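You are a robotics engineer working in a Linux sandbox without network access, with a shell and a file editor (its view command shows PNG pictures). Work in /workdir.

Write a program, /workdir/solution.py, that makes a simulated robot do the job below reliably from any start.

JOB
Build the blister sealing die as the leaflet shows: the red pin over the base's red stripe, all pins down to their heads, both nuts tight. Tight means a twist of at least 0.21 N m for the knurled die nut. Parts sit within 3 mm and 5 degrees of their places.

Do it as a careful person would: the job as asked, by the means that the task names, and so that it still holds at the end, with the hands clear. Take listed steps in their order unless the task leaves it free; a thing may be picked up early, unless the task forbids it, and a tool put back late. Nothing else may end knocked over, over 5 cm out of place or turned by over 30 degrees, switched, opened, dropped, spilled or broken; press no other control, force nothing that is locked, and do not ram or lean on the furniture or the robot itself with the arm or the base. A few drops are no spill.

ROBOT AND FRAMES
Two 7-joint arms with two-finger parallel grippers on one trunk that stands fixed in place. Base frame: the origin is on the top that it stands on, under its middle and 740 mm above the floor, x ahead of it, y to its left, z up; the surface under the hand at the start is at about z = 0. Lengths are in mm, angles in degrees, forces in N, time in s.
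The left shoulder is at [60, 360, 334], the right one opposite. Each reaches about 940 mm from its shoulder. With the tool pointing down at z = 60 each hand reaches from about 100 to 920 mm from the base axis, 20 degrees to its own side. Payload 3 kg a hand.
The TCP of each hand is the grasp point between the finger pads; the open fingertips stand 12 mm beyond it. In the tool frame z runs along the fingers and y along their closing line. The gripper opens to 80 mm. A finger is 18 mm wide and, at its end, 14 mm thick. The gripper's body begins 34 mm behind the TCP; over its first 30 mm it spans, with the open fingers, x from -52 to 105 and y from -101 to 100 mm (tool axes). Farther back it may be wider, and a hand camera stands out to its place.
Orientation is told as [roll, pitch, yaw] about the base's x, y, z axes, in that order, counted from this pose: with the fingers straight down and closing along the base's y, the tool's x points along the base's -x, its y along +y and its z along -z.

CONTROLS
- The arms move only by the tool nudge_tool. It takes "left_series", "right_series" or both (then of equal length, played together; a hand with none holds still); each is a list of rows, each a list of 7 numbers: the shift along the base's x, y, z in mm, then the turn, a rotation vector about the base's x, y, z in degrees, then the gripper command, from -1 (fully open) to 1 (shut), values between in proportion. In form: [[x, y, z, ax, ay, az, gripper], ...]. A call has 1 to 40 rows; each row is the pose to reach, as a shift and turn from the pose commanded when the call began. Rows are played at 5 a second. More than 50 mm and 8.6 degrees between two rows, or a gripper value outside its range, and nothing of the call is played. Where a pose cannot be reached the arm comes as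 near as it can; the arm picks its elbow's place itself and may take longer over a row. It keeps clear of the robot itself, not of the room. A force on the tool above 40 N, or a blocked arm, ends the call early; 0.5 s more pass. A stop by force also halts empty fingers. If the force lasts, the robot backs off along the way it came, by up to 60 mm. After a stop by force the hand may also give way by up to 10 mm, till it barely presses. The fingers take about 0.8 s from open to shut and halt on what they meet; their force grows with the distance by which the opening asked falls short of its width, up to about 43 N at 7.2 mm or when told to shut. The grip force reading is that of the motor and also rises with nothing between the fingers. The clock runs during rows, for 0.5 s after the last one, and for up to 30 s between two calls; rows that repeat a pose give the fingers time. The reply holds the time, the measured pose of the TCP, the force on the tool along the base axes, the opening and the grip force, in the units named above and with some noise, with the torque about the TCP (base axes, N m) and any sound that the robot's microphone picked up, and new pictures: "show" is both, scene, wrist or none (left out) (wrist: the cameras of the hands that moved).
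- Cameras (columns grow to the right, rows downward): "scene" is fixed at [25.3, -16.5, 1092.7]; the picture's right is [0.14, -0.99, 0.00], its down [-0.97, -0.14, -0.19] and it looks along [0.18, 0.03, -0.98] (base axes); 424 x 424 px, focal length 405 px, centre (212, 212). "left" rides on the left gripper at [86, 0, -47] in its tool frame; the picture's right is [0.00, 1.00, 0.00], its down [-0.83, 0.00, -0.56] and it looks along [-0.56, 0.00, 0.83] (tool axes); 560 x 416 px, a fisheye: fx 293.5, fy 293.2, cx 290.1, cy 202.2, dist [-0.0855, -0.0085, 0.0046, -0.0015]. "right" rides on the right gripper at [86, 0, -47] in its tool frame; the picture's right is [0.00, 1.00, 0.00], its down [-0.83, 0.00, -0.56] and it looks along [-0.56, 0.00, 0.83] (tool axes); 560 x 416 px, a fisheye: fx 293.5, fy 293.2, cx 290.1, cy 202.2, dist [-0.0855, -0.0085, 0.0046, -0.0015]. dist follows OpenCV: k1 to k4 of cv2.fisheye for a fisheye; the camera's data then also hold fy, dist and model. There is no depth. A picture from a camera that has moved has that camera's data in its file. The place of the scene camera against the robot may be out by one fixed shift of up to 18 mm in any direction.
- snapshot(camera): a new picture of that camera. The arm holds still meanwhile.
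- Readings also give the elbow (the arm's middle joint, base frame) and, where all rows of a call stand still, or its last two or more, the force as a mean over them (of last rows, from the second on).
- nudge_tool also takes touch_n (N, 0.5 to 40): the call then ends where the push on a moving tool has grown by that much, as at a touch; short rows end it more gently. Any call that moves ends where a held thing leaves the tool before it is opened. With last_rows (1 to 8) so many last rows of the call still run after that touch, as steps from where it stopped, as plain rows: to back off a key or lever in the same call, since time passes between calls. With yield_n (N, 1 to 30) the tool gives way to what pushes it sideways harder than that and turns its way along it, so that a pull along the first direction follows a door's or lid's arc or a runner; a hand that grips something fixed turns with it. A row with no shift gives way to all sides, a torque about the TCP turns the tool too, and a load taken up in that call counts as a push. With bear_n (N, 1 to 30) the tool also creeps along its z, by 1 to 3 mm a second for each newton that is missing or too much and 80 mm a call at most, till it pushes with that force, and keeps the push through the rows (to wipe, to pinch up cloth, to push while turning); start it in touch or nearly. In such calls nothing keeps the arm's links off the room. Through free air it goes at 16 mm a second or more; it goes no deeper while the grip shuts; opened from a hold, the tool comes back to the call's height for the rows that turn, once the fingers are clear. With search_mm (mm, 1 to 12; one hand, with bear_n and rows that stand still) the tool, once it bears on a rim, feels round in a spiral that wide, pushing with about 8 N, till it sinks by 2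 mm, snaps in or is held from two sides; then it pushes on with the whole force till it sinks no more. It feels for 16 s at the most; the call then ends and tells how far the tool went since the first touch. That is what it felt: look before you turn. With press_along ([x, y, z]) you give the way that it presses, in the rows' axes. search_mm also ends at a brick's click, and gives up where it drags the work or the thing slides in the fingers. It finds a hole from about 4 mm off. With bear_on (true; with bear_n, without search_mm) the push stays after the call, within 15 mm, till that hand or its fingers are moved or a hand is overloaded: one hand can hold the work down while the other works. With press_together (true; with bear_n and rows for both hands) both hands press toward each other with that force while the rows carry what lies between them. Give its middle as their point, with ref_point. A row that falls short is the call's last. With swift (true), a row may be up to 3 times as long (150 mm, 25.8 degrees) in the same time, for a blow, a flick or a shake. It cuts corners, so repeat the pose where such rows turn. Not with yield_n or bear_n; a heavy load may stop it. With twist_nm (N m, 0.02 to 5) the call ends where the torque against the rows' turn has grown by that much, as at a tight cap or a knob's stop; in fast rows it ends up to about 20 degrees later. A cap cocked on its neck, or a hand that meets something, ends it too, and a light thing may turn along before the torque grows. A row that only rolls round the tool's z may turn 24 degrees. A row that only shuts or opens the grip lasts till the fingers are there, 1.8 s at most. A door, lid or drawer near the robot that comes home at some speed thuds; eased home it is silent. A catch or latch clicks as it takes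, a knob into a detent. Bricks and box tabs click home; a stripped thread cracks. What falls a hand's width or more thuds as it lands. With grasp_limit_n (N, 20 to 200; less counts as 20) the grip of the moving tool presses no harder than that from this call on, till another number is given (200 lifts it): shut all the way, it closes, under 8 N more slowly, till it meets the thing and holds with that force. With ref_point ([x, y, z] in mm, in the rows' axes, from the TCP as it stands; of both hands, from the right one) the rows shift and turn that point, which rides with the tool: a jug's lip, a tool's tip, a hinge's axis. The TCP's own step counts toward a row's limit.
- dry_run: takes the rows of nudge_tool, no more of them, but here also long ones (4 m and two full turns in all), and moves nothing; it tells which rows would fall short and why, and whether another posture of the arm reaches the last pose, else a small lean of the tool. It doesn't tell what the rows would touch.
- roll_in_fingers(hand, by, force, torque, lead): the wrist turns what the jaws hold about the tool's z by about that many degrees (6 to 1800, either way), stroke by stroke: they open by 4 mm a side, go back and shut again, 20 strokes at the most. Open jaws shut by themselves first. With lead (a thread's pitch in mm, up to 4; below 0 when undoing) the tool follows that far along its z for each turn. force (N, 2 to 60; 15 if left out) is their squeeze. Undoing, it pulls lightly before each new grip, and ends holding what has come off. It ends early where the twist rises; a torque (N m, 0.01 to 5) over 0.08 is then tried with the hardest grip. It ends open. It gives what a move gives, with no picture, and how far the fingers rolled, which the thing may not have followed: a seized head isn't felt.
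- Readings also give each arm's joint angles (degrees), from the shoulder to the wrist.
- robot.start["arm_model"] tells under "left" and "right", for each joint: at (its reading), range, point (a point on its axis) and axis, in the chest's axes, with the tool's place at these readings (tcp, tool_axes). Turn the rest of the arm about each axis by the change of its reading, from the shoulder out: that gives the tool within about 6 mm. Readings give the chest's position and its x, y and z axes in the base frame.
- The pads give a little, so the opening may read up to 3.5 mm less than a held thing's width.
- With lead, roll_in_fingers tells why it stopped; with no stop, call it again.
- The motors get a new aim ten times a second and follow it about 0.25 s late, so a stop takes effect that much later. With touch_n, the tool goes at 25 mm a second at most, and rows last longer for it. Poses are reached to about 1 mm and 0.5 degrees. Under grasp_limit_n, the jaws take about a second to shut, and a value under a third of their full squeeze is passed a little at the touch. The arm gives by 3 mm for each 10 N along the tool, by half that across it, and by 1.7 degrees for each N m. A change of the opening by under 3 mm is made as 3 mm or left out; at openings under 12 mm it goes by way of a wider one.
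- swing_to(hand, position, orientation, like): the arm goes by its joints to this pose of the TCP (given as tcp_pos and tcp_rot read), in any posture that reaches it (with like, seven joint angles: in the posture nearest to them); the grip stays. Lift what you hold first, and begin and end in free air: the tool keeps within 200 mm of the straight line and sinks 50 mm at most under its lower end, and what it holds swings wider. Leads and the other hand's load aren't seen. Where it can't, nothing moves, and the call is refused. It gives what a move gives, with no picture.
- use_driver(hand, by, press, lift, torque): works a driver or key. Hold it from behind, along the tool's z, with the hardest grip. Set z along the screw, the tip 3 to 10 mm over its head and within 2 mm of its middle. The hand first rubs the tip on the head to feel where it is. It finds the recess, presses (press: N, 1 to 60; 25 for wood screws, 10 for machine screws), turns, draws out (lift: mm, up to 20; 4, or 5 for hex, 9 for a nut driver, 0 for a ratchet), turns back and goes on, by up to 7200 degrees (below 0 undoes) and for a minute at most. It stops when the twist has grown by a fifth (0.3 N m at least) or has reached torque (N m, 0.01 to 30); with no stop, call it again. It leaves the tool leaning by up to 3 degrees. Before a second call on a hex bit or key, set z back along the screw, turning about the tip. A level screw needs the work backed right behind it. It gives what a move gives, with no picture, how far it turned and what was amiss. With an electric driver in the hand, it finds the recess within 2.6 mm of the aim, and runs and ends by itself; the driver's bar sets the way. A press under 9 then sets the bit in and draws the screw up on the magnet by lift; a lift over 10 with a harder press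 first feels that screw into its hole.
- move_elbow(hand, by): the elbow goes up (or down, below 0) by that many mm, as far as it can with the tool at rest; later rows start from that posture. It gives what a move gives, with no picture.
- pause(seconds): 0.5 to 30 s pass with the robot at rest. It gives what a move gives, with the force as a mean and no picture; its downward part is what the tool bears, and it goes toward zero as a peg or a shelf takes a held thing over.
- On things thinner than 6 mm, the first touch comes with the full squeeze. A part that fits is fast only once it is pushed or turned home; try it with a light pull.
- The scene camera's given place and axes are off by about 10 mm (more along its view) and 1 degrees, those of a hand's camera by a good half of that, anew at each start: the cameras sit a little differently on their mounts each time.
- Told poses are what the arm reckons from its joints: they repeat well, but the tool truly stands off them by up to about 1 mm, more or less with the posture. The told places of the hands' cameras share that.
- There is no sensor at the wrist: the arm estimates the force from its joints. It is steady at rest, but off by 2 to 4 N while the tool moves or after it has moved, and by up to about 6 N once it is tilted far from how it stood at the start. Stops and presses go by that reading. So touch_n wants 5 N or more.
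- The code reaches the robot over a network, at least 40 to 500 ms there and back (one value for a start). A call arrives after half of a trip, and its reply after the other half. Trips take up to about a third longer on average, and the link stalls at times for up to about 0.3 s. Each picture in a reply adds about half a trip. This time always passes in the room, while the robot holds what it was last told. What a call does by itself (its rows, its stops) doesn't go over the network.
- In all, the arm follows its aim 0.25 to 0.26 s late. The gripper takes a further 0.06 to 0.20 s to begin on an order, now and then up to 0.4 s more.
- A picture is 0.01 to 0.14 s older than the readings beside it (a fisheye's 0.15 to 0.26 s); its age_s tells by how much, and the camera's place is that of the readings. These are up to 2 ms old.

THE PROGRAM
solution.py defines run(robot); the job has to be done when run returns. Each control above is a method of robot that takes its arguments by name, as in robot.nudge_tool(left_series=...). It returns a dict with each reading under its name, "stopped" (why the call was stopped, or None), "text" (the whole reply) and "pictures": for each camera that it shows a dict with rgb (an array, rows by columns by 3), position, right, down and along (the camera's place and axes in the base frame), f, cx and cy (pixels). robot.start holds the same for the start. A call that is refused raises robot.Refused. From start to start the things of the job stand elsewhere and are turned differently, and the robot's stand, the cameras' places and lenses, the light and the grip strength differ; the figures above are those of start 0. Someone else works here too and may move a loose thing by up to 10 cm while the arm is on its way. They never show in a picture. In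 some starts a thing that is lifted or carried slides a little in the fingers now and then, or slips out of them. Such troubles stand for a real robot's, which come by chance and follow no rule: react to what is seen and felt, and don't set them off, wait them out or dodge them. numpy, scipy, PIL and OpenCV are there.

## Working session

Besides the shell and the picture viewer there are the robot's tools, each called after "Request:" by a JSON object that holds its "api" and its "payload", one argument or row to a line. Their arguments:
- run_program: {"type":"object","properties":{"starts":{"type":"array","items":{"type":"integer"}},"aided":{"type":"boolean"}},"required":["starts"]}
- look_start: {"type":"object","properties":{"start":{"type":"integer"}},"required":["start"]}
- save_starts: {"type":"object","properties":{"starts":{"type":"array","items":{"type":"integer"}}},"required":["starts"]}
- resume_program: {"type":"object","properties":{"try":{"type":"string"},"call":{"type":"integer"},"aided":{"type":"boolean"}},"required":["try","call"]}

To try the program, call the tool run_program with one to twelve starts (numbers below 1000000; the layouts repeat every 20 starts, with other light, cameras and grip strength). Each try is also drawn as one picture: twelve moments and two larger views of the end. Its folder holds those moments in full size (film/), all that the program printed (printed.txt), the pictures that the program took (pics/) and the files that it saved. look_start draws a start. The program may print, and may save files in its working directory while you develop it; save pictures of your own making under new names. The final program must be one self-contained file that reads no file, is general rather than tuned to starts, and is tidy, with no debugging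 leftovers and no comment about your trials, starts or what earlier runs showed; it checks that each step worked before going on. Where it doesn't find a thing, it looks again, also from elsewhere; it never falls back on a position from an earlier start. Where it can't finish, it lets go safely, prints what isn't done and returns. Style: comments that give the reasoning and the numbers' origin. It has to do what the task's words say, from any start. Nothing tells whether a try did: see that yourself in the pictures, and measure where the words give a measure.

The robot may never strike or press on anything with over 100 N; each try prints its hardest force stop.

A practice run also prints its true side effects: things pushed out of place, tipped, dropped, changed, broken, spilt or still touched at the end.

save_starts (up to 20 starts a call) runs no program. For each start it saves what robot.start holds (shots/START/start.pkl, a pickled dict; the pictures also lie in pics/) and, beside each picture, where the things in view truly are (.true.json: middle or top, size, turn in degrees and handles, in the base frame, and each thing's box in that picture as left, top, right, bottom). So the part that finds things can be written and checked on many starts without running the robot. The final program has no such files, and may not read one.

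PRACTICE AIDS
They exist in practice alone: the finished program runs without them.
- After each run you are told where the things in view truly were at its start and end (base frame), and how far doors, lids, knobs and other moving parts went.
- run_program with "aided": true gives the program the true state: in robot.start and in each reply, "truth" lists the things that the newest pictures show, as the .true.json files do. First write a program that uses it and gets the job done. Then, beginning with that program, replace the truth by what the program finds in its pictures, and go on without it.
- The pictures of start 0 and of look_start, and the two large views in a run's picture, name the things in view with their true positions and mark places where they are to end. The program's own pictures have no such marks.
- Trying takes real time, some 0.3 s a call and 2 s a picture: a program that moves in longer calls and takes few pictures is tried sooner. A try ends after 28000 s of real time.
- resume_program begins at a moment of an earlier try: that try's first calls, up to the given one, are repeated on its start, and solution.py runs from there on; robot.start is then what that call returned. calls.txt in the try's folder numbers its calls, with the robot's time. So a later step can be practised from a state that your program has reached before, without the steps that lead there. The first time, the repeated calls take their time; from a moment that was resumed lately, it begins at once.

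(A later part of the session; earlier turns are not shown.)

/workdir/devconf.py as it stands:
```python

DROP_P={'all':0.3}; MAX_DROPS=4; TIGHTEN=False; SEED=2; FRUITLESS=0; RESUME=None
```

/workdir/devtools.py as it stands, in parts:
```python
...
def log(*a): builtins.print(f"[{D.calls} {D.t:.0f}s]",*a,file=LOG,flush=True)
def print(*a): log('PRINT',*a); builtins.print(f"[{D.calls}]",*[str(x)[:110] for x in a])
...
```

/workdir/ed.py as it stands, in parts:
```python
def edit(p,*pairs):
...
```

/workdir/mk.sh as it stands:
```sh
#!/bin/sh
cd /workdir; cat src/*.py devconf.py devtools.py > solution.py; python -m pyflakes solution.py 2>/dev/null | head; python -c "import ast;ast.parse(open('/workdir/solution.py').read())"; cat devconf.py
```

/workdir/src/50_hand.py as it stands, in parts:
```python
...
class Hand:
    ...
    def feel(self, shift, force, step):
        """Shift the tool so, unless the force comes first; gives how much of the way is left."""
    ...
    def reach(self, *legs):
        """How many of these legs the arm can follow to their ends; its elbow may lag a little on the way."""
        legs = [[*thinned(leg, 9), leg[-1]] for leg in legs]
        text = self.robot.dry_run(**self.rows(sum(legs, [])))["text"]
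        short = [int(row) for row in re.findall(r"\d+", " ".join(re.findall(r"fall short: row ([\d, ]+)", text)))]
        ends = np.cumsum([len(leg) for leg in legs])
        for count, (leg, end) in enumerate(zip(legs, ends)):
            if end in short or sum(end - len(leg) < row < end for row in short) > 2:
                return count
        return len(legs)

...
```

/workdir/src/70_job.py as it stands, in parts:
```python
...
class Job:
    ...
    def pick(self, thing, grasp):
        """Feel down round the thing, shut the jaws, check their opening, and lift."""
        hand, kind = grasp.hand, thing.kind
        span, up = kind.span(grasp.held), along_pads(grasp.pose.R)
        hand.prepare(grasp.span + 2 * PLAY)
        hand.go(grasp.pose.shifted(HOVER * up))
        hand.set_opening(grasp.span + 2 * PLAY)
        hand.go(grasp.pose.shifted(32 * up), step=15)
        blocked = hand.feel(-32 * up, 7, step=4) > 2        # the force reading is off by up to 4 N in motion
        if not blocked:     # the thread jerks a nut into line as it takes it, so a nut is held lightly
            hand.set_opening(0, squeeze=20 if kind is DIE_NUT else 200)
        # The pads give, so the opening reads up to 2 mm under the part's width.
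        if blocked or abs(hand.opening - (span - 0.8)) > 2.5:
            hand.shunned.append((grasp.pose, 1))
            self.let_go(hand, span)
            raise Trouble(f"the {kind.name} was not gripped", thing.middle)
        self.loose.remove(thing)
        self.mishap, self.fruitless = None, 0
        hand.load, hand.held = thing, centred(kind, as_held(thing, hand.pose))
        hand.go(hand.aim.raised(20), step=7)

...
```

```bash
cd /workdir && awk 'match($0,/^\[[0-9]+/){n=substr($0,2,RLENGTH-1)+0} n>=145&&n<=158' runs/026_start2/log.txt | cut -c1-330; echo; awk 'match($0,/^\[[0-9]+/){n=substr($0,2,RLENGTH-1)+0} (n>=410&&n<=427)||(n>=472&&n<=480)' runs/026_start10/log.txt | cut -c1-330
```

```text
[145 269s]      nudge l 20  [490.3 207.  261. ] [  0.    0.  -61.3] F [ 1.1 -1.6 -0.3] Tz 0.03 w 34.1 q 0,-11,19,141,5,49,-45  head pan, tilt: [-3.9, 59.7]
[146 274s]      nudge l 20  [381.7 548.2 412.6] [-0.3  0.1 -2.7] F [3.1 0.  1.3] Tz 0.07 w 34.1 q -26,-34,-3,139,-2,75,-32  head pan, tilt: [-3.9, 59.7]
[147 274s]      nudge l 1  [370.1 560.2 420.4] [-0.3 -0.3  0.1] F [ 1.1 -0.4 -0.7] Tz 0.09 w 34.1 q -28,-35,-4,139,-2,76,-31  head pan, tilt: [-3.9, 59.7]
[148 276s]      swing l 0  [370.2 560.1 420.1] [-0.3 -0.2  0. ] F [ 0.8 -0.4 -0.2] Tz 0.07 w 34.1 q -32,-35,-1,139,0,76,-33  head pan, tilt: [-3.9, 59.7]
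[149 276s] within_reach PLAN cavity plate at [228.5 305.7  27.2] tilt 1.0 yaw -89.8 -> right cost 0.3+0.0 grasp [266.  305.8  28.4] rpy [-1.   0.  90.2] place [287.5 -29.6  50.7] rpy [ 0.   0.  90.3] short 0.0  cpu 0.2
[150 281s]      nudge r 20  [ 530.5 -222.7  307.3] [-0.5  0.3 41.7] F [-1.   0.   0.1] Tz 0.06 w 80.0 q -8,-9,24,132,4,56,-28  head pan, tilt: [-3.9, 59.7]
[151 285s]      nudge r 20  [314.3 194.5 162.1] [-1.  0. 84.] F [-1.  -1.5  0.6] Tz 0.15 w 80.0 q 28,29,40,113,-27,47,-1  head pan, tilt: [-3.9, 59.7]
[152 287s]      nudge r 3  [246.5 239.2 143.4] [-1.3  0.2 90.1] F [-1.2  0.   0.1] Tz 0.13 w 80.0 q 37,34,39,109,-31,48,3  head pan, tilt: [-3.9, 59.7]
[155 290s]      nudge r 3  [267.  305.8  78. ] [-1.1  0.2 90.1] F [-2.1 -1.   1.7] Tz 0.15 w 80.0 q 46,51,33,89,-35,50,2  head pan, tilt: [-3.9, 59.7]
[156 291s]      nudge r 1  [266.8 306.6  73. ] [-1.2  0.1 90.1] F [-2.3 -0.4  0.9] Tz 0.09 w 80.0 q 46,52,33,89,-35,50,2  head pan, tilt: [-3.9, 59.7]
[158 292s] fit_plate cavity plate 0.69 [230.9 305.2  26.9] tilt 0.2 yaw -89.7 truth [230. 305.  26.] tilt 0 yaw -90.0 ERR [0.9 0.2 0.9] cpu 0.2

[412 695s]      nudge l 15  [ 252.1 -126.6  189.6] [-0.3 10.  54.6] F [ 0.5  0.2 -1.1] Tz -0.28 w 79.8 q 34,7,33,136,8,33,114  
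[416 700s]      nudge l 12  [ 252.7 -130.4  129.3] [-0.1 -0.1 -0.5] F [ 0.4 -0.1 -0.7] Tz -0.09 w 79.8 q 36,18,31,132,-17,34,80  
[420 705s]      nudge l 13  [ 253.  -134.   189.9] [ -0.1  10.1 -55.3] F [ 0.  -1.2 -2.1] Tz 0.14 w 79.8 q 23,18,46,122,-13,56,22  
[424 708s]      nudge l 8  [ 247.2 -161.7  220.1] [ -0.2  19.9 -95.2] F [ 0.3 -1.2 -2.5] Tz 0.04 w 79.8 q 30,26,48,107,-26,76,-6  
[426 709s] fit_seated spacer n=5 0.14 off [ 0.6  1.  52.7] tilt 0.7 truth - cpu 0.4
[472 790s]      nudge l 1 {'grasp_limit_n': 200} [577.  187.3  27.1] [ -0.1  -0.1 -59.6] F [ 0.  -0.6 -1.8] Tz -0.07 w 21.3 q 1,33,15,126,-20,24,-27  
[473 791s]      nudge l 3  [577.2 187.7  47.6] [ -0.1  -0.1 -59.5] F [ 0.1 -1.  -0.6] Tz -0.02 w 21.3 q 0,30,16,126,-19,26,-28  
[474 792s]      nudge l 4  [576.7 187.4 162.4] [ -0.2   0.  -59.6] F [ 0.2 -1.5 -2.6] Tz -0.11 w 21.3 q -5,15,23,128,-9,39,-35  
[475 797s]      nudge l 18  [250.2 -11.5 117.3] [  -0.3   -0.1 -104.6] F [ 0.6 -0.9 -1.3] Tz 0.0 w 21.3 q 16,5,46,153,-8,24,-36  
[476 798s]      nudge l 1  [250.2 -11.7 113.5] [  -0.3   -0.1 -104.6] F [ 0.7 -1.9 -1.1] Tz -0.18 w 21.3 q 16,6,45,153,-10,23,-35  
[478 799s] fit_held spacer change [ 0.1 -0.3 -0.4] 0.1deg; world [249.8 -11.5  87.8] tilt 0.3 yaw -44.9 truth - cpu 0.2
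[479 800s]      nudge l 1  [250.2 -12.3 105.3] [  -0.3   -0.1 -104.6] F [-0.7 -1.3 -1.6] Tz -0.02 w 21.3 q 17,8,43,153,-14,22,-32  
[480 801s]      nudge l 2  [250.5 -12.1  97.6] [  -0.3   -0.1 -104.6] F [-0.2 -0.7 -1.9] Tz 0.16 w 21.3 q 18,10,41,152,-17,21,-29  
```

```bash
cd /workdir && awk 'match($0,/^\[[0-9]+/){n=substr($0,2,RLENGTH-1)+0} n>=178&&n<=192' runs/026_start2/log.txt | sed 's/head pan.*//' | cut -c1-300; echo; awk 'match($0,/^\[[0-9]+/){n=substr($0,2,RLENGTH-1)+0} (n>=526&&n<=543)||(n>=603&&n<=611)' runs/026_start10/log.txt | sed 's/head pan.*//' | cut -c1-300
```

```text
[178 324s]      nudge r 1  [289.  -30.   98.1] [ 0.   0.1 90.2] F [-2.1  0.5 -1.1] Tz 0.03 w 48.7 q 0,9,51,155,-20,20,-20  
[180 325s] fit_seated cavity plate n=1 0.72 off [ 1.4 -0.7  0.3] tilt 0.1 truth [251. -30.  50.] tilt 0 yaw -90.0 ERR [ 0.4 -0.5  0.5] cpu 0.1
[180 325s] STATE next_action
[181 331s]      nudge r 20  [ 440.9 -318.4  277.1] [ 0.1 -0.1 40.3] F [-1.   0.3 -0.6] Tz 0.07 w 48.7 q -22,-28,28,152,16,54,-47  
[182 335s]      nudge r 16  [ 369.9 -560.7  420.7] [ 0.3 -0.1  0. ] F [-1.3  0.1  1.9] Tz 0.01 w 48.7 q -46,-35,10,138,6,76,-39  
[183 336s]      swing r 0  [ 370.3 -560.1  419.8] [0.2 0.  0.1] F [-1.1  0.1  1. ] Tz -0.03 w 48.7 q -34,-34,0,139,0,76,-33  
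[184 336s]   dry left hand would fall short: row 11, 12, 13, 14, 15 (row 11: the arm would meet the robot's body; short by 46.0 mm and 0.0 degrees; another posture of the arm reaches the 
[185 336s]   dry left hand would fall short: row 11 (row 11: the arm would meet the robot's body; short by 39.0 mm and 0.0 degrees; another posture of the arm reaches the last pose)
[185 336s] within_reach PLAN gasket at [ 229.9 -365.3   21.4] tilt 0.6 yaw -89.9 -> left cost 1.3+0.4 grasp [ 267.4 -365.2   27. ] rpy [ -0.6 -25.  -89.6] place [286.4 -28.8  61.7] rpy [  0.  -25.2 -89.9] short 0.0  cpu 0.1
[186 342s]      nudge l 20  [548.9 189.7 310.4] [ -0.5 -11.9 -42.7] F [ 1.8 -1.5  0.7] Tz 0.08 w 79.7 q -4,-9,21,135,13,44,-33  
[187 347s]      nudge l 20  [ 296.2 -266.6  155.1] [ -0.5 -23.7 -85.4] F [ 2.5 -1.  -1.7] Tz 0.13 w 79.7 q 40,31,29,116,-19,14,-6  
[188 348s]      nudge l 2  [ 245.7 -298.8  141.8] [ -0.8 -25.2 -89.4] F [ 1.3 -2.5 -2.1] Tz -0.08 w 79.7 q 46,35,27,113,-21,12,-4  
[191 351s]      nudge l 3  [ 256.3 -331.7  106.9] [ -0.5 -24.8 -89.5] F [ 1.6 -2.8 -2. ] Tz 0.05 w 79.7 q 50,43,24,104,-23,14,-4  left hand out of reach, approached as far as the arm can: row 2 (row 2: the arm would meet the robot's body; short by 16.0 mm and 0.0 degrees) | 
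[192 352s]      nudge l 3  [ 256.2 -331.8  107.2] [ -0.5 -25.  -89.5] F [ 1.4 -2.7 -2. ] Tz 0.06 w 79.7 q 50,43,24,104,-23,13,-4  left hand out of reach, approached as far as the arm can: row 1 (row 1: the arm would meet the robot's body; short by 44.0 mm and 0.0 degrees) | 
[192 352s] PRINT the left arm was held up: out of reach
[192 352s] STATE recover

[526 875s]   dry left hand would fall short: row 9 (row 9: the arm would meet the other arm; short by 20.0 mm and 1.0 degrees; another posture of the arm reaches the last pose)
[526 875s] within_reach PLAN gasket at [ 228.4 -465.4   22.4] tilt 0.6 yaw -90.5 -> left cost 1.6+0.3 grasp [ 265.9 -465.7   28.8] rpy [  0.6 -20.  -90.7] place [ 287.4 -130.5   62.1] rpy [ -0.  -20.3 -90.2] short 0.0  cpu 0.2
[527 880s]      nudge l 20  [589.3 193.1 309.2] [  0.3  -8.9 -41.2] F [ 0.7 -0.8 -2. ] Tz -0.05 w 80.2 q -7,-1,23,126,5,47,-28  
[528 885s]      nudge l 20  [ 381.9 -299.6  174.5] [  0.6 -17.2 -80.4] F [-0.5 -1.3 -1.1] Tz -0.22 w 80.2 q 36,40,32,96,-26,34,-3  
[529 888s]      nudge l 5  [ 247.4 -398.5  143.5] [  0.7 -19.7 -90.7] F [-0.1  0.5 -2. ] Tz -0.17 w 80.2 q 32,71,66,80,-72,52,16  
[532 890s]      nudge l 3  [ 265.9 -465.4   80.5] [  0.4 -19.6 -90.7] F [ 0.4 -0.3 -0.8] Tz -0.19 w 80.2 q 50,87,65,45,-71,56,2  
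[533 891s]      nudge l 1  [ 265.5 -465.5   74.2] [  0.6 -19.8 -90.8] F [-0.4 -0.6 -0.8] Tz -0.18 w 80.2 q 50,87,65,45,-71,55,2  
[535 892s] fit_plate gasket 0.94 [ 230.1 -466.6   21.9] tilt 0.2 yaw -90.4 truth [ 230.  -466.    21.5] tilt 0 yaw -90.0 ERR [ 0.1 -0.6  0.4] cpu 0.1
[536 892s] within_reach PLAN gasket at [ 230.1 -466.6   21.9] tilt 0.2 yaw -90.4 -> left cost 0.7+0.2 grasp [ 267.6 -466.9   28. ] rpy [  0.2 -20.  -90.4] place [ 287.4 -130.5   62.1] rpy [ -0.  -20.  -90.2] short 0.0  cpu 0.1
[537 894s]      nudge l 1  [ 267.4 -467.    72.7] [  0.6 -19.8 -90.7] F [ 0.2 -0.6 -1. ] Tz 0.05 w 49.0 q 52,88,65,43,-70,55,1  
[538 895s]      nudge l 1 {'grasp_limit_n': 200} [ 267.4 -467.    72.7] [  0.6 -19.8 -90.7] F [ 0.1 -0.6 -0.9] Tz 0.05 w 49.0 q 52,88,65,43,-70,55,1  
[539 896s]      nudge l 1  [ 267.2 -467.4   60. ] [  0.6 -19.8 -90.8] F [-0.1 -1.5 -1.2] Tz -0.26 w 49.0 q 53,89,64,41,-70,54,0  
[540 898s]      nudge l 8 {'touch_n': 7} [ 267.5 -466.4   30.3] [  0.6 -19.8 -90.7] F [-0.6 -0.7 -1.1] Tz -0.34 w 49.0 q 56,93,63,36,-69,53,-2  
[541 899s]      nudge l 1 {'grasp_limit_n': 200} [ 267.7 -466.4   30.5] [  0.6 -19.8 -90.7] F [-0.7 -0.7 -1.1] Tz -0.32 w 49.0 q 56,93,63,36,-69,53,-2  
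[542 900s]      nudge l 3  [ 267.7 -466.6   50.3] [  0.7 -19.8 -90.7] F [-0.4 -0.2 -2.4] Tz -0.05 w 49.0 q 53,90,63,40,-69,53,0  
[543 901s]      nudge l 1  [ 267.4 -466.4   74.6] [  0.6 -19.7 -90.7] F [-0.3 -0.8 -2.4] Tz -0.27 w 49.0 q 52,87,63,44,-69,54,1  
[543 901s] PRINT the gasket was not gripped
[543 901s] STATE recover
[603 985s]   dry left hand would fall short: row 11, 12, 13, 14, 15, 16 (row 11: the arm would meet the robot's body; short by 72.0 mm and 0.0 degrees; another posture of the arm reaches 
[604 985s]   dry left hand would fall short: row 9, 10, 11, 12, 13, 14, 15, 16 (row 9: the arm would meet the other arm; short by 36.0 mm and 2.0 degrees; another posture of the arm reach
[605 985s]   dry left hand would fall short: row 11 (row 11: the arm would meet the robot's body; short by 63.0 mm and 0.0 degrees; another posture of the arm reaches the last pose)
[605 985s] within_reach PLAN gasket at [ 229.2 -464.4   23.1] tilt 1.7 yaw -90.3 -> left cost 6.6+0.6 grasp [ 266.5 -464.6   32.7] rpy [  2.  -30.  -91.3] place [ 287.4 -130.5   64.5] rpy [ -0.  -30.2 -90.2] short 0.0  cpu 0.1
[606 993s]      nudge l 20  [588.9 178.2 310.2] [  1.  -13.9 -42.3] F [ 0.3 -1.  -1.2] Tz -0.08 w 80.2 q -5,-3,23,129,9,41,-30  
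[607 997s]      nudge l 20  [ 383.7 -296.9  179.3] [  1.9 -26.2 -80.4] F [ 0.4  0.  -1.9] Tz -0.21 w 80.2 q 37,37,28,103,-23,19,-3  
[608 999s]      nudge l 5  [ 247.2 -397.3  147.2] [  1.8 -29.7 -91. ] F [-0.7 -0.9 -1. ] Tz -0.15 w 80.2 q 50,49,29,91,-35,18,5  
[611 1002s]      nudge l 3  [ 252.5 -416.7  127.8] [  1.7 -29.8 -91. ] F [ 0.3 -0.4 -1. ] Tz -0.3 w 80.2 q 52,54,29,84,-35,20,3  left hand out of reach, approached as far as the arm can: row 1 (row 1: the arm would meet the robot's body; short by 4.0 mm and 0.0 degrees)
[611 1002s] PRINT the left arm was held up: out of reach
[611 1002s] STATE recover
```

```bash
cd /workdir && python - <<'E'
import glob,re
for f in sorted(glob.glob('runs/0[12][0-9]_start*/log.txt')):
    if f<'runs/018': continue
    L=open(f).read().split('\n')
    for i,l in enumerate(L):
        m=re.search(r'dry .*fall short: row ([\d, ]+) \(row \d+: (.*?); short by ([\d.]+) mm',l)
        if m and i+1<len(L) and 'PLAN' in L[i+1]:
            nxt=next((x for x in L[i+2:] if 'PRINT' in x or 'STATE' in x),'')
            print(f.split('/')[1],l.split()[0],m[1],m[2][-14:],m[3],L[i+1].split('PLAN')[1][:12],'->',nxt.split(']')[-1][:45])
E
```

```text
018_start10 [4 9  the other arm 20.0  gasket at [ ->  PRINT Not done: a brass pin is not fitted; a
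019_start0 [269 23, 24, 25, 26, 27, 28 e robot's body 7.0  spacer at [ ->  PRINT the spacer slipped out of the fingers
019_start1 [177 9  the other arm 25.0  gasket at [ ->  PRINT the left arm was held up: out of reach
019_start1 [240 9  the other arm 25.0  gasket at [ ->  PRINT the gasket slipped out of the fingers
019_start12 [556 9  the other arm 20.0  gasket at [ ->  STATE next_action
019_start13 [170 9, 13  the other arm 19.0  gasket at [ ->  STATE next_action
019_start13 [1269 21, 22, 23, 24, 25, 26, 27, 28 e robot's body 2.0  brass pin a ->  STATE next_action
019_start15 [332 9  the other arm 20.0  gasket at [ ->  PRINT the gasket slipped out of the fingers
019_start5 [224 11, 12, 13, 14, 15 e robot's body 47.0  gasket at [ ->  STATE next_action
019_start5 [235 2, 3, 4, 5 e robot's body 16.0  gasket at [ ->  STATE next_action
022_start4 [392 9, 10, 11, 12, 13, 14, 15, 16  the other arm 32.0  red pin at  ->  STATE next_action
023_start15 [66 11  the other arm 60.0  gasket at [ ->  PRINT Not done: a brass pin is not fitted; a
026_start10 [526 9  the other arm 20.0  gasket at [ ->  PRINT the gasket was not gripped
026_start10 [605 11 e robot's body 63.0  gasket at [ ->  PRINT the left arm was held up: out of reach
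026_start10 [673 9, 10, 11, 12, 13, 14, 15, 16  the other arm 35.0  gasket at [ ->  STATE next_action
026_start17 [238 7, 8, 9, 10, 11, 12, 13  the other arm 12.0  brass pin a ->  STATE next_action
026_start17 [727 16, 17, 20 e robot's body 9.0  brass pin a ->  STATE next_action
026_start2 [185 11 e robot's body 39.0  gasket at [ ->  PRINT the left arm was held up: out of reach
026_start2 [245 11, 12, 13, 14, 15, 16 e robot's body 56.0  gasket at [ ->  STATE next_action
026_start3 [638 9, 11, 12, 13, 14, 15 e robot's body 16.0  brass pin a ->  STATE next_action
026_start3 [1902 11, 12, 13, 14, 15 e robot's body 15.0  brass pin a ->  STATE next_action
026_start3 [1963 23 e robot's body 26.0  brass pin a ->  STATE next_action
026_start8 [638 16, 17, 18, 19, 20, 21 e robot's body 16.0  brass pin a ->  STATE next_action
026_start8 [685 5, 6, 7, 8, 9, 10, 11, 12, 13, 14, 15, 16, 17, 18, 19, 20, 21, 22  the other arm 12.0  red pin at  ->  STATE next_action
```

```bash
cd /workdir && python - <<'E'
from ed import edit
edit('src/50_hand.py',
('''        """How many of these legs the arm can follow to their ends; its elbow may lag a little on the way."""''',
 '''        """How many of these legs the arm can follow to their ends; its elbow may lag a little on a long one."""'''),
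('''sum(end - len(leg) < row < end for row in short) > 2:''','''sum(end - len(leg) < row < end for row in short) > min(2, len(leg) - 2):'''))
edit('src/70_job.py',
('''        blocked = hand.feel(-32 * up, 7, step=4) > 2        # the force reading is off by up to 4 N in motion
''','''        short = hand.feel(-32 * up, 7, step=4)      # the force reading is off by up to 4 N in motion
        blocked = short > (2 if hand.stopped else 4)        # a stretched arm may end a little short by itself
'''))
E
(python tstock.py 0 2 '026_start*' > /tmp/sa.txt 2>&1 &) ; timeout 570 python tstock.py 1 2 '026_start*' > /tmp/sb.txt 2>&1; sort /tmp/sa.txt /tmp/sb.txt | cut -c1-220
```

```text
start10 203 29s spacer@[597 216 14]/180 err 1.8 dt 0 s 0.73 f 0.39
start10 282 24s spacer@[597 216 14]/180 err 2.5 dt 0 s 0.65 f 0.39 | spacer@[430 -210 11]/90 err 0.6 dt 0 s 0.60 f 0.39
start10 394 9s 
start10 92 26s spacer@[281 -320 11]/90 err 0.8 dt 0 s 0.60 f 0.44
start11 190 9s 
start11 299 7s leaflet [505.6 -144.43 0. ]
start11 381 6s 
start11 488 6s 
start13 162 11s cavity plate@[266 -132 61]/10 err 0.9 dt 0 s 0.00 f 0.00
start13 316 11s cavity plate@[249 -130 63]/7 err 1.9 dt 0 s 0.00 f 0.00
start13 427 8s gasket@[252 -301 44]/16 err 1.4 dt 0 s 0.00 f 0.00
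start13 509 9s gasket@[251 -301 44]/16 err 1.9 dt 1 s 0.00 f 0.00
start16 198 18s 
start16 431 7s nut@[373 -241 11]/20 err 2.0 dt 0 s 0.65 f 0.00
start16 626 6s 
start17 157 19s brass pin@[204 96 6]/90 err 0.6 dt 0 s 0.57 f 0.30 | BAD brass pin@[343 270 6]/90 err 206.3 dt 90 s 0.00 f 0.30
start17 317 20s brass pin@[433 32 6]/90 err 0.9 dt 0 s 0.59 f 0.32 | BAD brass pin@[343 270 6]/90 err 222.2 dt 0 s 0.40 f 0.32
start17 636 27s brass pin@[359 182 6]/90 err 0.8 dt 0 s 0.54 f 0.32
start17 803 7s 
start2 295 18s brass pin@[422 282 6]/90 err 1.0 dt 0 s 0.49 f 0.30
start2 377 17s brass pin@[448 295 6]/90 err 0.7 dt 0 s 0.53 f 0.30
start2 524 18s brass pin@[341 -78 6]/90 err 1.0 dt 0 s 0.59 f 0.31
start2 603 6s brass pin@[385 22 6]/90 err 0.5 dt 0 s 0.64 f 0.00
start3 1753 15s BAD brass pin@[143 -52 6]/90 err 290.6 dt 90 s 0.56 f 0.28 | brass pin@[495 14 6]/90 err 3.4 dt 0 s 0.56 f 0.28
start3 190 21s 
start3 273 21s gasket@[405 32 30]/27 err 2.5 dt 0 s 0.00 f 0.00
start3 385 14s brass pin@[415 78 6]/90 err 1.8 dt 0 s 0.49 f 0.30
start3 474 19s brass pin@[394 30 6]/90 err 1.3 dt 0 s 0.48 f 0.27
start6 168 13s 
start6 1762 34s BAD brass pin@[306 -39 18]/90 err 117.9 dt 90 s 0.52 f 0.32 | BAD red pin@[363 64 18]/0 err 6.7 dt 12 s 0.58 f 0.32
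start6 285 8s 
start6 362 11s 
start6 444 9s gasket@[276 -344 31]/10 err 1.5 dt 0 s 0.00 f 0.00
start6 613 23s brass pin@[306 -39 18]/90 err 1.6 dt 0 s 0.56 f 0.33
start6 89 12s 
start6 953 20s BAD brass pin@[306 -39 18]/90 err 131.0 dt 90 s 0.52 f 0.28
start8 157 13s cavity plate@[252 96 48]/15 err 1.4 dt 0 s 0.00 f 0.00
start8 324 7s 
start8 433 7s brass pin@[388 80 6]/90 err 2.2 dt 0 s 0.60 f 0.00
start8 539 27s brass pin@[402 130 6]/90 err 1.0 dt 0 s 0.46 f 0.30
start9 123 23s spacer@[321 13 23]/90 err 1.3 dt 0 s 0.60 f 0.47
start9 201 25s spacer@[405 -59 11]/90 err 3.1 dt 0 s 0.49 f 0.43
start9 283 23s spacer@[416 -36 11]/90 err 1.9 dt 0 s 0.56 f 0.44
start9 362 23s brass pin@[374 124 6]/90 err 1.9 dt 0 s 0.54 f 0.26 | spacer@[336 99 11]/90 err 0.6 dt 0 s 0.60 f 0.38
```

```bash
cd /workdir && echo "
DROP_P={}; MAX_DROPS=4; TIGHTEN=True; SEED=2; FRUITLESS=0; RESUME=None" > devconf.py && ./mk.sh && awk 'length>120{print FILENAME": "FNR}' src/*.py
```

```text
DROP_P={}; MAX_DROPS=4; TIGHTEN=True; SEED=2; FRUITLESS=0; RESUME=None
```

Request:
{"api": "run_program", "payload": {
  "starts": [20,21,24,25,27,32,34,35,38,39],
  "aided": true
}}

```text
start 20: the program ran to its end; ended at 1136 s after 548 calls; force stops 0; side effects: none; picture: runs/027_start20/film.png
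truly, at the start (base frame, mm): brown cavity plate middle [280.0, 355.0, 21.0], turned -90.0 degrees; orange sealing gasket middle [280.0, -315.0, 19.0], turned -90.0 degrees; brass guide pin middle [426.0, 49.0, 18.0], turned -117.0 degrees; brass guide pin middle [394.0, -66.0, 18.0], turned -75.0 degrees; red stop pin middle [373.0, 69.0, 18.0], turned 126.0 degrees; die spacer middle [434.0, -210.0, 18.0], turned -101.0 degrees; die spacer middle [425.0, -259.0, 18.0], turned -101.0 degrees; knurled die nut middle [415.0, -308.0, 12.0], turned -101.0 degrees; knurled die nut middle [405.0, -362.0, 12.0], turned -101.0 degrees; leaflet middle [609.0, 20.0, 133.0], turned -91.0 degrees; die parts tray middle [419.0, -288.0, 6.0], turned -101.0 degrees
truly, at the end (base frame, mm): brown cavity plate middle [300.0, 20.0, 45.0], turned -90.0 degrees; orange sealing gasket middle [300.0, 20.0, 53.0], turned -90.0 degrees; brass guide pin middle [344.0, 60.0, 55.0], turned -119.0 degrees; brass guide pin middle [344.0, -20.0, 55.0], turned -45.0 degrees; brass guide pin middle [256.0, 21.0, 55.0], turned 47.0 degrees; red stop pin middle [300.0, -52.0, 55.0], turned 81.0 degrees; die spacer middle [300.0, -97.0, 26.0], turned -103.0 degrees; knurled die nut middle [300.0, 138.0, 63.0], turned -60.0 degrees; knurled die nut middle [300.0, -98.0, 63.0], turned 109.0 degrees
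[548] The die is built and both nuts are tight.

start 21: the program ran to its end; ended at 1482 s after 778 calls; force stops 0; side effects: none; picture: runs/027_start21/film.png
truly, at the start (base frame, mm): brown cavity plate middle [230.0, 255.0, 21.0], turned -90.0 degrees; orange sealing gasket middle [230.0, -415.0, 19.0], turned -90.0 degrees; brass guide pin middle [312.0, 81.0, 18.0], turned 118.0 degrees; brass guide pin middle [202.0, 96.0, 18.0], turned -62.0 degrees; brass guide pin middle [419.0, 45.0, 18.0], turned -99.0 degrees; red stop pin middle [424.0, 233.0, 18.0], turned 54.0 degrees; die spacer middle [371.0, -213.0, 18.0], turned -91.0 degrees; die spacer middle [370.0, -263.0, 18.0], turned -91.0 degrees; knurled die nut middle [370.0, -313.0, 12.0], turned -91.0 degrees; knurled die nut middle [369.0, -368.0, 12.0], turned -91.0 degrees; leaflet middle [550.0, -52.0, 133.0], turned -90.0 degrees; die parts tray middle [370.0, -293.0, 6.0], turned -91.0 degrees
truly, at the end (base frame, mm): brown cavity plate middle [250.0, -79.0, 45.0], turned -90.0 degrees; orange sealing gasket middle [249.0, -79.0, 53.0], turned -90.0 degrees; brass guide pin middle [293.0, -39.0, 55.0], turned 163.0 degrees; brass guide pin middle [294.0, -119.0, 55.0], turned -107.0 degrees; brass guide pin middle [205.0, -80.0, 55.0], turned 157.0 degrees; red stop pin middle [249.0, -151.0, 55.0], turned -6.0 degrees; die spacer middle [251.0, -198.0, 26.0], turned -91.0 degrees; die spacer middle [250.0, 39.0, 26.0], turned -61.0 degrees; knurled die nut middle [250.0, -198.0, 63.0], turned -22.0 degrees; knurled die nut middle [250.0, 38.0, 63.0], turned 48.0 degrees
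[185] the left arm was held up: out of reach
[248] the left arm was held up: out of reach
[488] the nut sits badly in the fingers
[778] The die is built and both nuts are tight.

start 24: the program ran to its end; ended at 2587 s after 1542 calls; force stops 0; side effects: none; picture: runs/027_start24/film.png
truly, at the start (base frame, mm): brown cavity plate middle [280.0, 355.0, 21.0], turned -90.0 degrees; orange sealing gasket middle [280.0, -315.0, 19.0], turned -90.0 degrees; brass guide pin middle [407.0, 2.0, 18.0], turned -75.0 degrees; brass guide pin middle [248.0, 190.0, 18.0], turned -32.0 degrees; brass guide pin middle [375.0, 76.0, 18.0], turned 119.0 degrees; red stop pin middle [162.0, 232.0, 18.0], turned 31.0 degrees; die spacer middle [405.0, -211.0, 18.0], turned -89.0 degrees; die spacer middle [406.0, -261.0, 18.0], turned -89.0 degrees; knurled die nut middle [407.0, -311.0, 12.0], turned -89.0 degrees; knurled die nut middle [408.0, -366.0, 12.0], turned -89.0 degrees; leaflet middle [572.0, 106.0, 133.0], turned -78.0 degrees; die parts tray middle [406.0, -291.0, 6.0], turned -89.0 degrees
truly, at the end (base frame, mm): brown cavity plate middle [299.0, 21.0, 45.0], turned -90.0 degrees; orange sealing gasket middle [299.0, 21.0, 53.0], turned -90.0 degrees; brass guide pin middle [255.0, 21.0, 55.0], turned -82.0 degrees; brass guide pin middle [343.0, 61.0, 55.0], turned 0.0 degrees; brass guide pin middle [343.0, -19.0, 55.0], turned 125.0 degrees; red stop pin middle [299.0, -51.0, 55.0], turned 46.0 degrees; die spacer middle [300.0, -98.0, 26.0], turned -89.0 degrees; knurled die nut middle [300.0, 138.0, 63.0], turned 64.0 degrees; knurled die nut middle [300.0, -98.0, 63.0], turned 34.0 degrees
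[218] the brass pin slipped out of the fingers
[289] the brass pin is not where it was seen
[396] the brass pin is not where it was seen
[486] no way was found to take a brass pin
[553] the brass pin is not where it was seen
[616] no way was found to take a brass pin
[677] no way was found to take a brass pin
[802] the gasket slipped out of the fingers
[922] the die is taken apart as far as it can be
[1098] the gasket slipped out of the fingers
[1542] The die is built and both nuts are tight.

start 25: the program ran to its end; ended at 1416 s after 781 calls; force stops 4, the hardest at 50 N; side effects: none; picture: runs/027_start25/film.png
truly, at the start (base frame, mm): brown cavity plate middle [230.0, 305.0, 21.0], turned -90.0 degrees; orange sealing gasket middle [230.0, -365.0, 19.0], turned -90.0 degrees; brass guide pin middle [353.0, 19.0, 18.0], turned -147.0 degrees; brass guide pin middle [395.0, -5.0, 18.0], turned -48.0 degrees; die spacer middle [374.0, -102.0, 18.0], turned -99.0 degrees; die spacer middle [366.0, -151.0, 18.0], turned -99.0 degrees; knurled die nut middle [358.0, -200.0, 12.0], turned -99.0 degrees; knurled die nut middle [349.0, -255.0, 12.0], turned -99.0 degrees; leaflet middle [565.0, -140.0, 133.0], turned -90.0 degrees; die parts tray middle [361.0, -181.0, 6.0], turned -99.0 degrees
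truly, at the end (base frame, mm): brown cavity plate middle [250.0, -30.0, 45.0], turned -90.0 degrees; orange sealing gasket middle [249.0, -29.0, 53.0], turned -90.0 degrees; brass guide pin middle [294.0, -70.0, 55.0], turned -167.0 degrees; brass guide pin middle [294.0, 10.0, 55.0], turned 10.0 degrees; brass guide pin middle [206.0, -30.0, 55.0], turned 19.0 degrees; red stop pin middle [250.0, -102.0, 55.0], turned 36.0 degrees; die spacer middle [250.0, -147.0, 26.0], turned -154.0 degrees; knurled die nut middle [250.0, -148.0, 63.0], turned -109.0 degrees; knurled die nut middle [250.0, 88.0, 63.0], turned -89.0 degrees
[367] the red pin would not go on
[781] The die is built and both nuts are tight.

start 27: the program ran to its end; ended at 1172 s after 561 calls; force stops 1, the hardest at 40 N; side effects: none; picture: runs/027_start27/film.png
truly, at the start (base frame, mm): brown cavity plate middle [280.0, 255.0, 21.0], turned -90.0 degrees; orange sealing gasket middle [280.0, -415.0, 19.0], turned -90.0 degrees; brass guide pin middle [361.0, 64.0, 18.0], turned -33.0 degrees; brass guide pin middle [470.0, 275.0, 18.0], turned 118.0 degrees; brass guide pin middle [430.0, 352.0, 18.0], turned 32.0 degrees; red stop pin middle [449.0, -44.0, 18.0], turned 48.0 degrees; die spacer middle [436.0, -161.0, 18.0], turned -100.0 degrees; die spacer middle [428.0, -210.0, 18.0], turned -100.0 degrees; knurled die nut middle [420.0, -260.0, 12.0], turned -100.0 degrees; knurled die nut middle [410.0, -314.0, 12.0], turned -100.0 degrees; leaflet middle [602.0, -78.0, 133.0], turned -90.0 degrees; die parts tray middle [423.0, -240.0, 6.0], turned -100.0 degrees
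truly, at the end (base frame, mm): brown cavity plate middle [300.0, -80.0, 45.0], turned -90.0 degrees; orange sealing gasket middle [300.0, -80.0, 53.0], turned -90.0 degrees; brass guide pin middle [344.0, -120.0, 55.0], turned -31.0 degrees; brass guide pin middle [344.0, -40.0, 55.0], turned 68.0 degrees; brass guide pin middle [256.0, -80.0, 55.0], turned -28.0 degrees; red stop pin middle [300.0, -152.0, 55.0], turned -27.0 degrees; die spacer middle [301.0, 38.0, 26.0], turned -73.0 degrees; die spacer middle [301.0, -198.0, 26.0], turned -71.0 degrees; knurled die nut middle [300.0, -198.0, 63.0], turned -79.0 degrees; knurled die nut middle [300.0, 38.0, 63.0], turned -87.0 degrees
[561] The die is built and both nuts are tight.

start 32: the program ran to its end; ended at 1582 s after 740 calls; force stops 0; side effects: none; picture: runs/027_start32/film.png
truly, at the start (base frame, mm): brown cavity plate middle [230.0, 205.0, 21.0], turned -90.0 degrees; orange sealing gasket middle [230.0, -465.0, 19.0], turned -90.0 degrees; brass guide pin middle [313.0, -58.0, 16.0], turned 13.0 degrees; brass guide pin middle [502.0, 119.0, 18.0], turned -78.0 degrees; brass guide pin middle [406.0, -24.0, 18.0], turned -177.0 degrees; red stop pin middle [464.0, 144.0, 18.0], turned -153.0 degrees; die spacer middle [383.0, -220.0, 18.0], turned -93.0 degrees; die spacer middle [380.0, -270.0, 18.0], turned -93.0 degrees; knurled die nut middle [378.0, -319.0, 12.0], turned -93.0 degrees; knurled die nut middle [375.0, -374.0, 12.0], turned -93.0 degrees; leaflet middle [565.0, -182.0, 133.0], turned -91.0 degrees; die parts tray middle [379.0, -300.0, 6.0], turned -93.0 degrees
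truly, at the end (base frame, mm): brown cavity plate middle [250.0, -129.0, 45.0], turned -90.0 degrees; orange sealing gasket middle [250.0, -129.0, 53.0], turned -90.0 degrees; brass guide pin middle [206.0, -130.0, 55.0], turned 73.0 degrees; brass guide pin middle [294.0, -169.0, 55.0], turned -28.0 degrees; brass guide pin middle [293.0, -89.0, 55.0], turned 108.0 degrees; red stop pin middle [250.0, -201.0, 55.0], turned 162.0 degrees; die spacer middle [251.0, -248.0, 26.0], turned -93.0 degrees; knurled die nut middle [250.0, -248.0, 63.0], turned 16.0 degrees; knurled die nut middle [250.0, -12.0, 63.0], turned 56.0 degrees
[340] the brass pin slipped out of the fingers
[740] The die is built and both nuts are tight.

start 34: the program ran to its end; ended at 1315 s after 654 calls; force stops 1, the hardest at 40 N; side effects: none; picture: runs/027_start34/film.png
truly, at the start (base frame, mm): brown cavity plate middle [280.0, 205.0, 21.0], turned -90.0 degrees; orange sealing gasket middle [280.0, -465.0, 19.0], turned -90.0 degrees; brass guide pin middle [237.0, 35.0, 18.0], turned -6.0 degrees; brass guide pin middle [478.0, -96.0, 18.0], turned 8.0 degrees; brass guide pin middle [492.0, 200.0, 18.0], turned 136.0 degrees; red stop pin middle [425.0, -67.0, 18.0], turned 72.0 degrees; die spacer middle [422.0, -334.0, 18.0], turned -87.0 degrees; die spacer middle [425.0, -384.0, 18.0], turned -87.0 degrees; knurled die nut middle [428.0, -434.0, 12.0], turned -87.0 degrees; knurled die nut middle [431.0, -489.0, 12.0], turned -87.0 degrees; leaflet middle [604.0, -173.0, 133.0], turned -91.0 degrees; die parts tray middle [427.0, -414.0, 6.0], turned -87.0 degrees
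truly, at the end (base frame, mm): brown cavity plate middle [301.0, -130.0, 45.0], turned -90.0 degrees; orange sealing gasket middle [301.0, -130.0, 53.0], turned -90.0 degrees; brass guide pin middle [345.0, -90.0, 55.0], turned -20.0 degrees; brass guide pin middle [345.0, -170.0, 55.0], turned 68.0 degrees; brass guide pin middle [257.0, -130.0, 55.0], turned 76.0 degrees; red stop pin middle [301.0, -202.0, 55.0], turned 53.0 degrees; die spacer middle [300.0, -247.0, 26.0], turned -148.0 degrees; knurled die nut middle [300.0, -12.0, 63.0], turned 54.0 degrees; knurled die nut middle [300.0, -248.0, 63.0], turned 6.0 degrees; die parts tray middle [427.0, -414.0, 6.0], turned -87.0 degrees
[119] the spacer is not where it was seen
[654] The die is built and both nuts are tight.

start 35: the program ran to its end; ended at 1412 s after 691 calls; force stops 1, the hardest at 54 N; side effects: none; picture: runs/027_start35/film.png
truly, at the start (base frame, mm): brown cavity plate middle [230.0, 205.0, 21.0], turned -90.0 degrees; orange sealing gasket middle [230.0, -465.0, 19.0], turned -90.0 degrees; brass guide pin middle [453.0, 145.0, 18.0], turned -132.0 degrees; brass guide pin middle [298.0, 26.0, 18.0], turned -134.0 degrees; red stop pin middle [420.0, 51.0, 18.0], turned -11.0 degrees; die spacer middle [386.0, -346.0, 18.0], turned -90.0 degrees; die spacer middle [386.0, -396.0, 18.0], turned -90.0 degrees; knurled die nut middle [386.0, -446.0, 12.0], turned -90.0 degrees; knurled die nut middle [386.0, -501.0, 12.0], turned -90.0 degrees; leaflet middle [566.0, -93.0, 133.0], turned -90.0 degrees; die parts tray middle [386.0, -426.0, 6.0], turned -90.0 degrees
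truly, at the end (base frame, mm): brown cavity plate middle [250.0, -129.0, 45.0], turned -90.0 degrees; orange sealing gasket middle [250.0, -129.0, 53.0], turned -90.0 degrees; brass guide pin middle [294.0, -169.0, 55.0], turned -168.0 degrees; brass guide pin middle [206.0, -129.0, 55.0], turned -170.0 degrees; brass guide pin middle [294.0, -89.0, 55.0], turned 109.0 degrees; red stop pin middle [250.0, -202.0, 55.0], turned -102.0 degrees; die spacer middle [250.0, -248.0, 26.0], turned -137.0 degrees; knurled die nut middle [250.0, -12.0, 63.0], turned -63.0 degrees; knurled die nut middle [250.0, -248.0, 63.0], turned 14.0 degrees; die parts tray middle [386.0, -426.0, 6.0], turned -90.0 degrees
[691] The die is built and both nuts are tight.

start 38: the program ran to its end; ended at 1158 s after 587 calls; force stops 0; side effects: none; picture: runs/027_start38/film.png
truly, at the start (base frame, mm): brown cavity plate middle [280.0, 205.0, 21.0], turned -90.0 degrees; orange sealing gasket middle [280.0, -465.0, 19.0], turned -90.0 degrees; brass guide pin middle [383.0, 59.0, 18.0], turned -19.0 degrees; brass guide pin middle [436.0, -152.0, 18.0], turned 8.0 degrees; brass guide pin middle [369.0, 23.0, 18.0], turned 60.0 degrees; red stop pin middle [377.0, -124.0, 18.0], turned 1.0 degrees; die spacer middle [413.0, -319.0, 18.0], turned -87.0 degrees; die spacer middle [416.0, -369.0, 18.0], turned -87.0 degrees; knurled die nut middle [418.0, -419.0, 12.0], turned -87.0 degrees; knurled die nut middle [420.0, -474.0, 12.0], turned -87.0 degrees; leaflet middle [604.0, -87.0, 133.0], turned -94.0 degrees; die parts tray middle [417.0, -399.0, 6.0], turned -87.0 degrees
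truly, at the end (base frame, mm): brown cavity plate middle [300.0, -130.0, 45.0], turned -90.0 degrees; orange sealing gasket middle [300.0, -130.0, 53.0], turned -90.0 degrees; brass guide pin middle [344.0, -170.0, 55.0], turned -136.0 degrees; brass guide pin middle [256.0, -129.0, 55.0], turned 38.0 degrees; brass guide pin middle [344.0, -89.0, 55.0], turned 89.0 degrees; red stop pin middle [300.0, -201.0, 55.0], turned 60.0 degrees; die spacer middle [300.0, -248.0, 26.0], turned -117.0 degrees; knurled die nut middle [300.0, -12.0, 63.0], turned 123.0 degrees; knurled die nut middle [300.0, -248.0, 63.0], turned 52.0 degrees; die parts tray middle [417.0, -399.0, 6.0], turned -87.0 degrees
[587] The die is built and both nuts are tight.

start 39: the program ran to its end; ended at 1346 s after 706 calls; force stops 0; side effects: none; picture: runs/027_start39/film.png
truly, at the start (base frame, mm): brown cavity plate middle [280.0, 255.0, 21.0], turned -90.0 degrees; orange sealing gasket middle [280.0, -415.0, 19.0], turned -90.0 degrees; brass guide pin middle [372.0, 237.0, 18.0], turned 15.0 degrees; brass guide pin middle [235.0, -196.0, 18.0], turned -149.0 degrees; red stop pin middle [388.0, -47.0, 18.0], turned 42.0 degrees; die spacer middle [394.0, -263.0, 18.0], turned -86.0 degrees; die spacer middle [398.0, -313.0, 18.0], turned -86.0 degrees; knurled die nut middle [402.0, -363.0, 12.0], turned -86.0 degrees; knurled die nut middle [406.0, -417.0, 12.0], turned -86.0 degrees; leaflet middle [550.0, 37.0, 133.0], turned -86.0 degrees; die parts tray middle [400.0, -343.0, 6.0], turned -86.0 degrees
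truly, at the end (base frame, mm): brown cavity plate middle [301.0, -79.0, 45.0], turned -90.0 degrees; orange sealing gasket middle [301.0, -79.0, 53.0], turned -90.0 degrees; brass guide pin middle [257.0, -79.0, 55.0], turned -120.0 degrees; brass guide pin middle [345.0, -40.0, 55.0], turned -171.0 degrees; brass guide pin middle [344.0, -120.0, 55.0], turned 104.0 degrees; red stop pin middle [301.0, -151.0, 55.0], turned -67.0 degrees; die spacer middle [300.0, -198.0, 26.0], turned -115.0 degrees; knurled die nut middle [300.0, 38.0, 63.0], turned 112.0 degrees; knurled die nut middle [300.0, -198.0, 63.0], turned -12.0 degrees
[445] the nut sits badly in the fingers
[706] The die is built and both nuts are tight.
```

```bash
cd /workdir; for s in 25 27 34 35; do echo == $s; grep -n "STOP" runs/027_start$s/log.txt | grep -v "changed by as much" | grep -v "twist" | sed 's/head pan.*//' | cut -c1-330; done
```

```text
== 25
276:[332 452s]      nudge r 3 {'bear_n': 4, 'search_mm': 5, 'press_along': [0, 0, -1]} [248.8 -95.2  87.5] [  0.2   8.9 106.8] F [ 0.  -3.7  0.2] Tz 0.1 w 11.1 q 33,-1,22,165,-18,22,-35 STOP stopped in row 3 (right hand): it sank and bears again, or is held from two sides; the commande the right tool went since the first touch: 
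285:[341 466s]      nudge r 3 {'bear_n': 4, 'search_mm': 5, 'press_along': [0, 0, -1]} [250.5 -96.6  87.6] [-0.2  8.3 76.7] F [-1.2 -2.4 -0.3] Tz -0.03 w 11.1 q 32,0,23,164,-8,24,-15 STOP stopped in row 3 (right hand): it sank and bears again, or is held from two sides; the commande the right tool went since the first touch: [-2
552:[641 1115s]      roll_ l 0 {'by': 576.0, 'force': 15, 'torque': 0.3, 'lead': 1.25} [249.5  87.2  82.8] [  0.1   0.1 129.9] F [-0.2  1.6  2.4] Tz -0.12 w 28.8 q -20,2,72,168,-11,12,-167 STOP the force on the tool passed its limit at 40 N (the readings are from after the stop); the comm stops so far: 1, the hardest at 40 N | f
571:[662 1186s]      roll_ l 0 {'by': 576.0, 'force': 15, 'torque': 0.3, 'lead': 1.25} [250.2  88.5  75.3] [   0.     0.  -120.3] F [-1.4 -0.4  1.5] Tz 0.0 w 28.8 q -52,-8,116,166,35,13,-90 STOP the force on the tool passed its limit at 40 N (the readings are from after the stop); the comm stops so far: 2, the hardest at 40 N | 
580:[672 1202s]      roll_ l 0 {'by': 576.0, 'force': 15, 'torque': 0.3, 'lead': 1.25} [250.5  86.   75.5] [  0.1   0.  126.6] F [0.2 0.3 3.8] Tz 0.19 w 28.8 q -71,-4,131,167,18,11,-191 STOP the force on the tool passed its limit at 49 N (the readings are from after the stop); the comm stops so far: 3, the hardest at 49 N | fing
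615:[708 1295s]      roll_ l 0 {'by': 576.0, 'force': 15, 'torque': 0.3, 'lead': 1.25} [248.9  86.8  72.3] [   0.    -0.1 -169.8] F [ 0.5 -2.8  0.6] Tz -0.03 w 28.8 q -60,-7,125,166,32,12,-137 STOP the force on the tool passed its limit at 50 N (the readings are from after the stop); the comm stops so far: 4, the hardest at 50 N
== 27
128:[163 264s]      nudge r 3 {'bear_n': 4, 'search_mm': 5, 'press_along': [0, 0, -1]} [338.1 -79.3  50.2] [ 0.6  0.  90.1] F [-0.2  0.8 -3.3] Tz 0.03 w 36.7 q 7,18,30,153,-36,14,-19 STOP stopped in row 3 (right hand): the force on the tool passed its limit at 40 N (the readings are the right tool went since the first touch: [0.
== 34
339:[418 645s]      nudge r 20 {'bear_n': 3} [299.4 -11.7  80. ] [  0.6   0.4 134.6] F [-0.6  0.4  0.7] Tz -0.05 w 28.8 q 0,18,49,149,-38,24,-52 STOP stopped in row 8 (right hand): the force on the tool passed its limit at 40 N (the readings are stops so far: 1, the hardest at 40 N
== 35
168:[257 430s]      nudge r 3 {'bear_n': 4, 'search_mm': 5, 'press_along': [0, 0, -1]} [ 288.1 -130.4   48.2] [ 6.8  0.  90.2] F [ 1.7  0.4 -2.2] Tz 0.01 w 36.8 q -9,14,44,164,-25,13,-31 STOP stopped in row 3 (right hand): the force on the tool passed its limit at 54 N (the readings are the right tool went since the first touch:
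```

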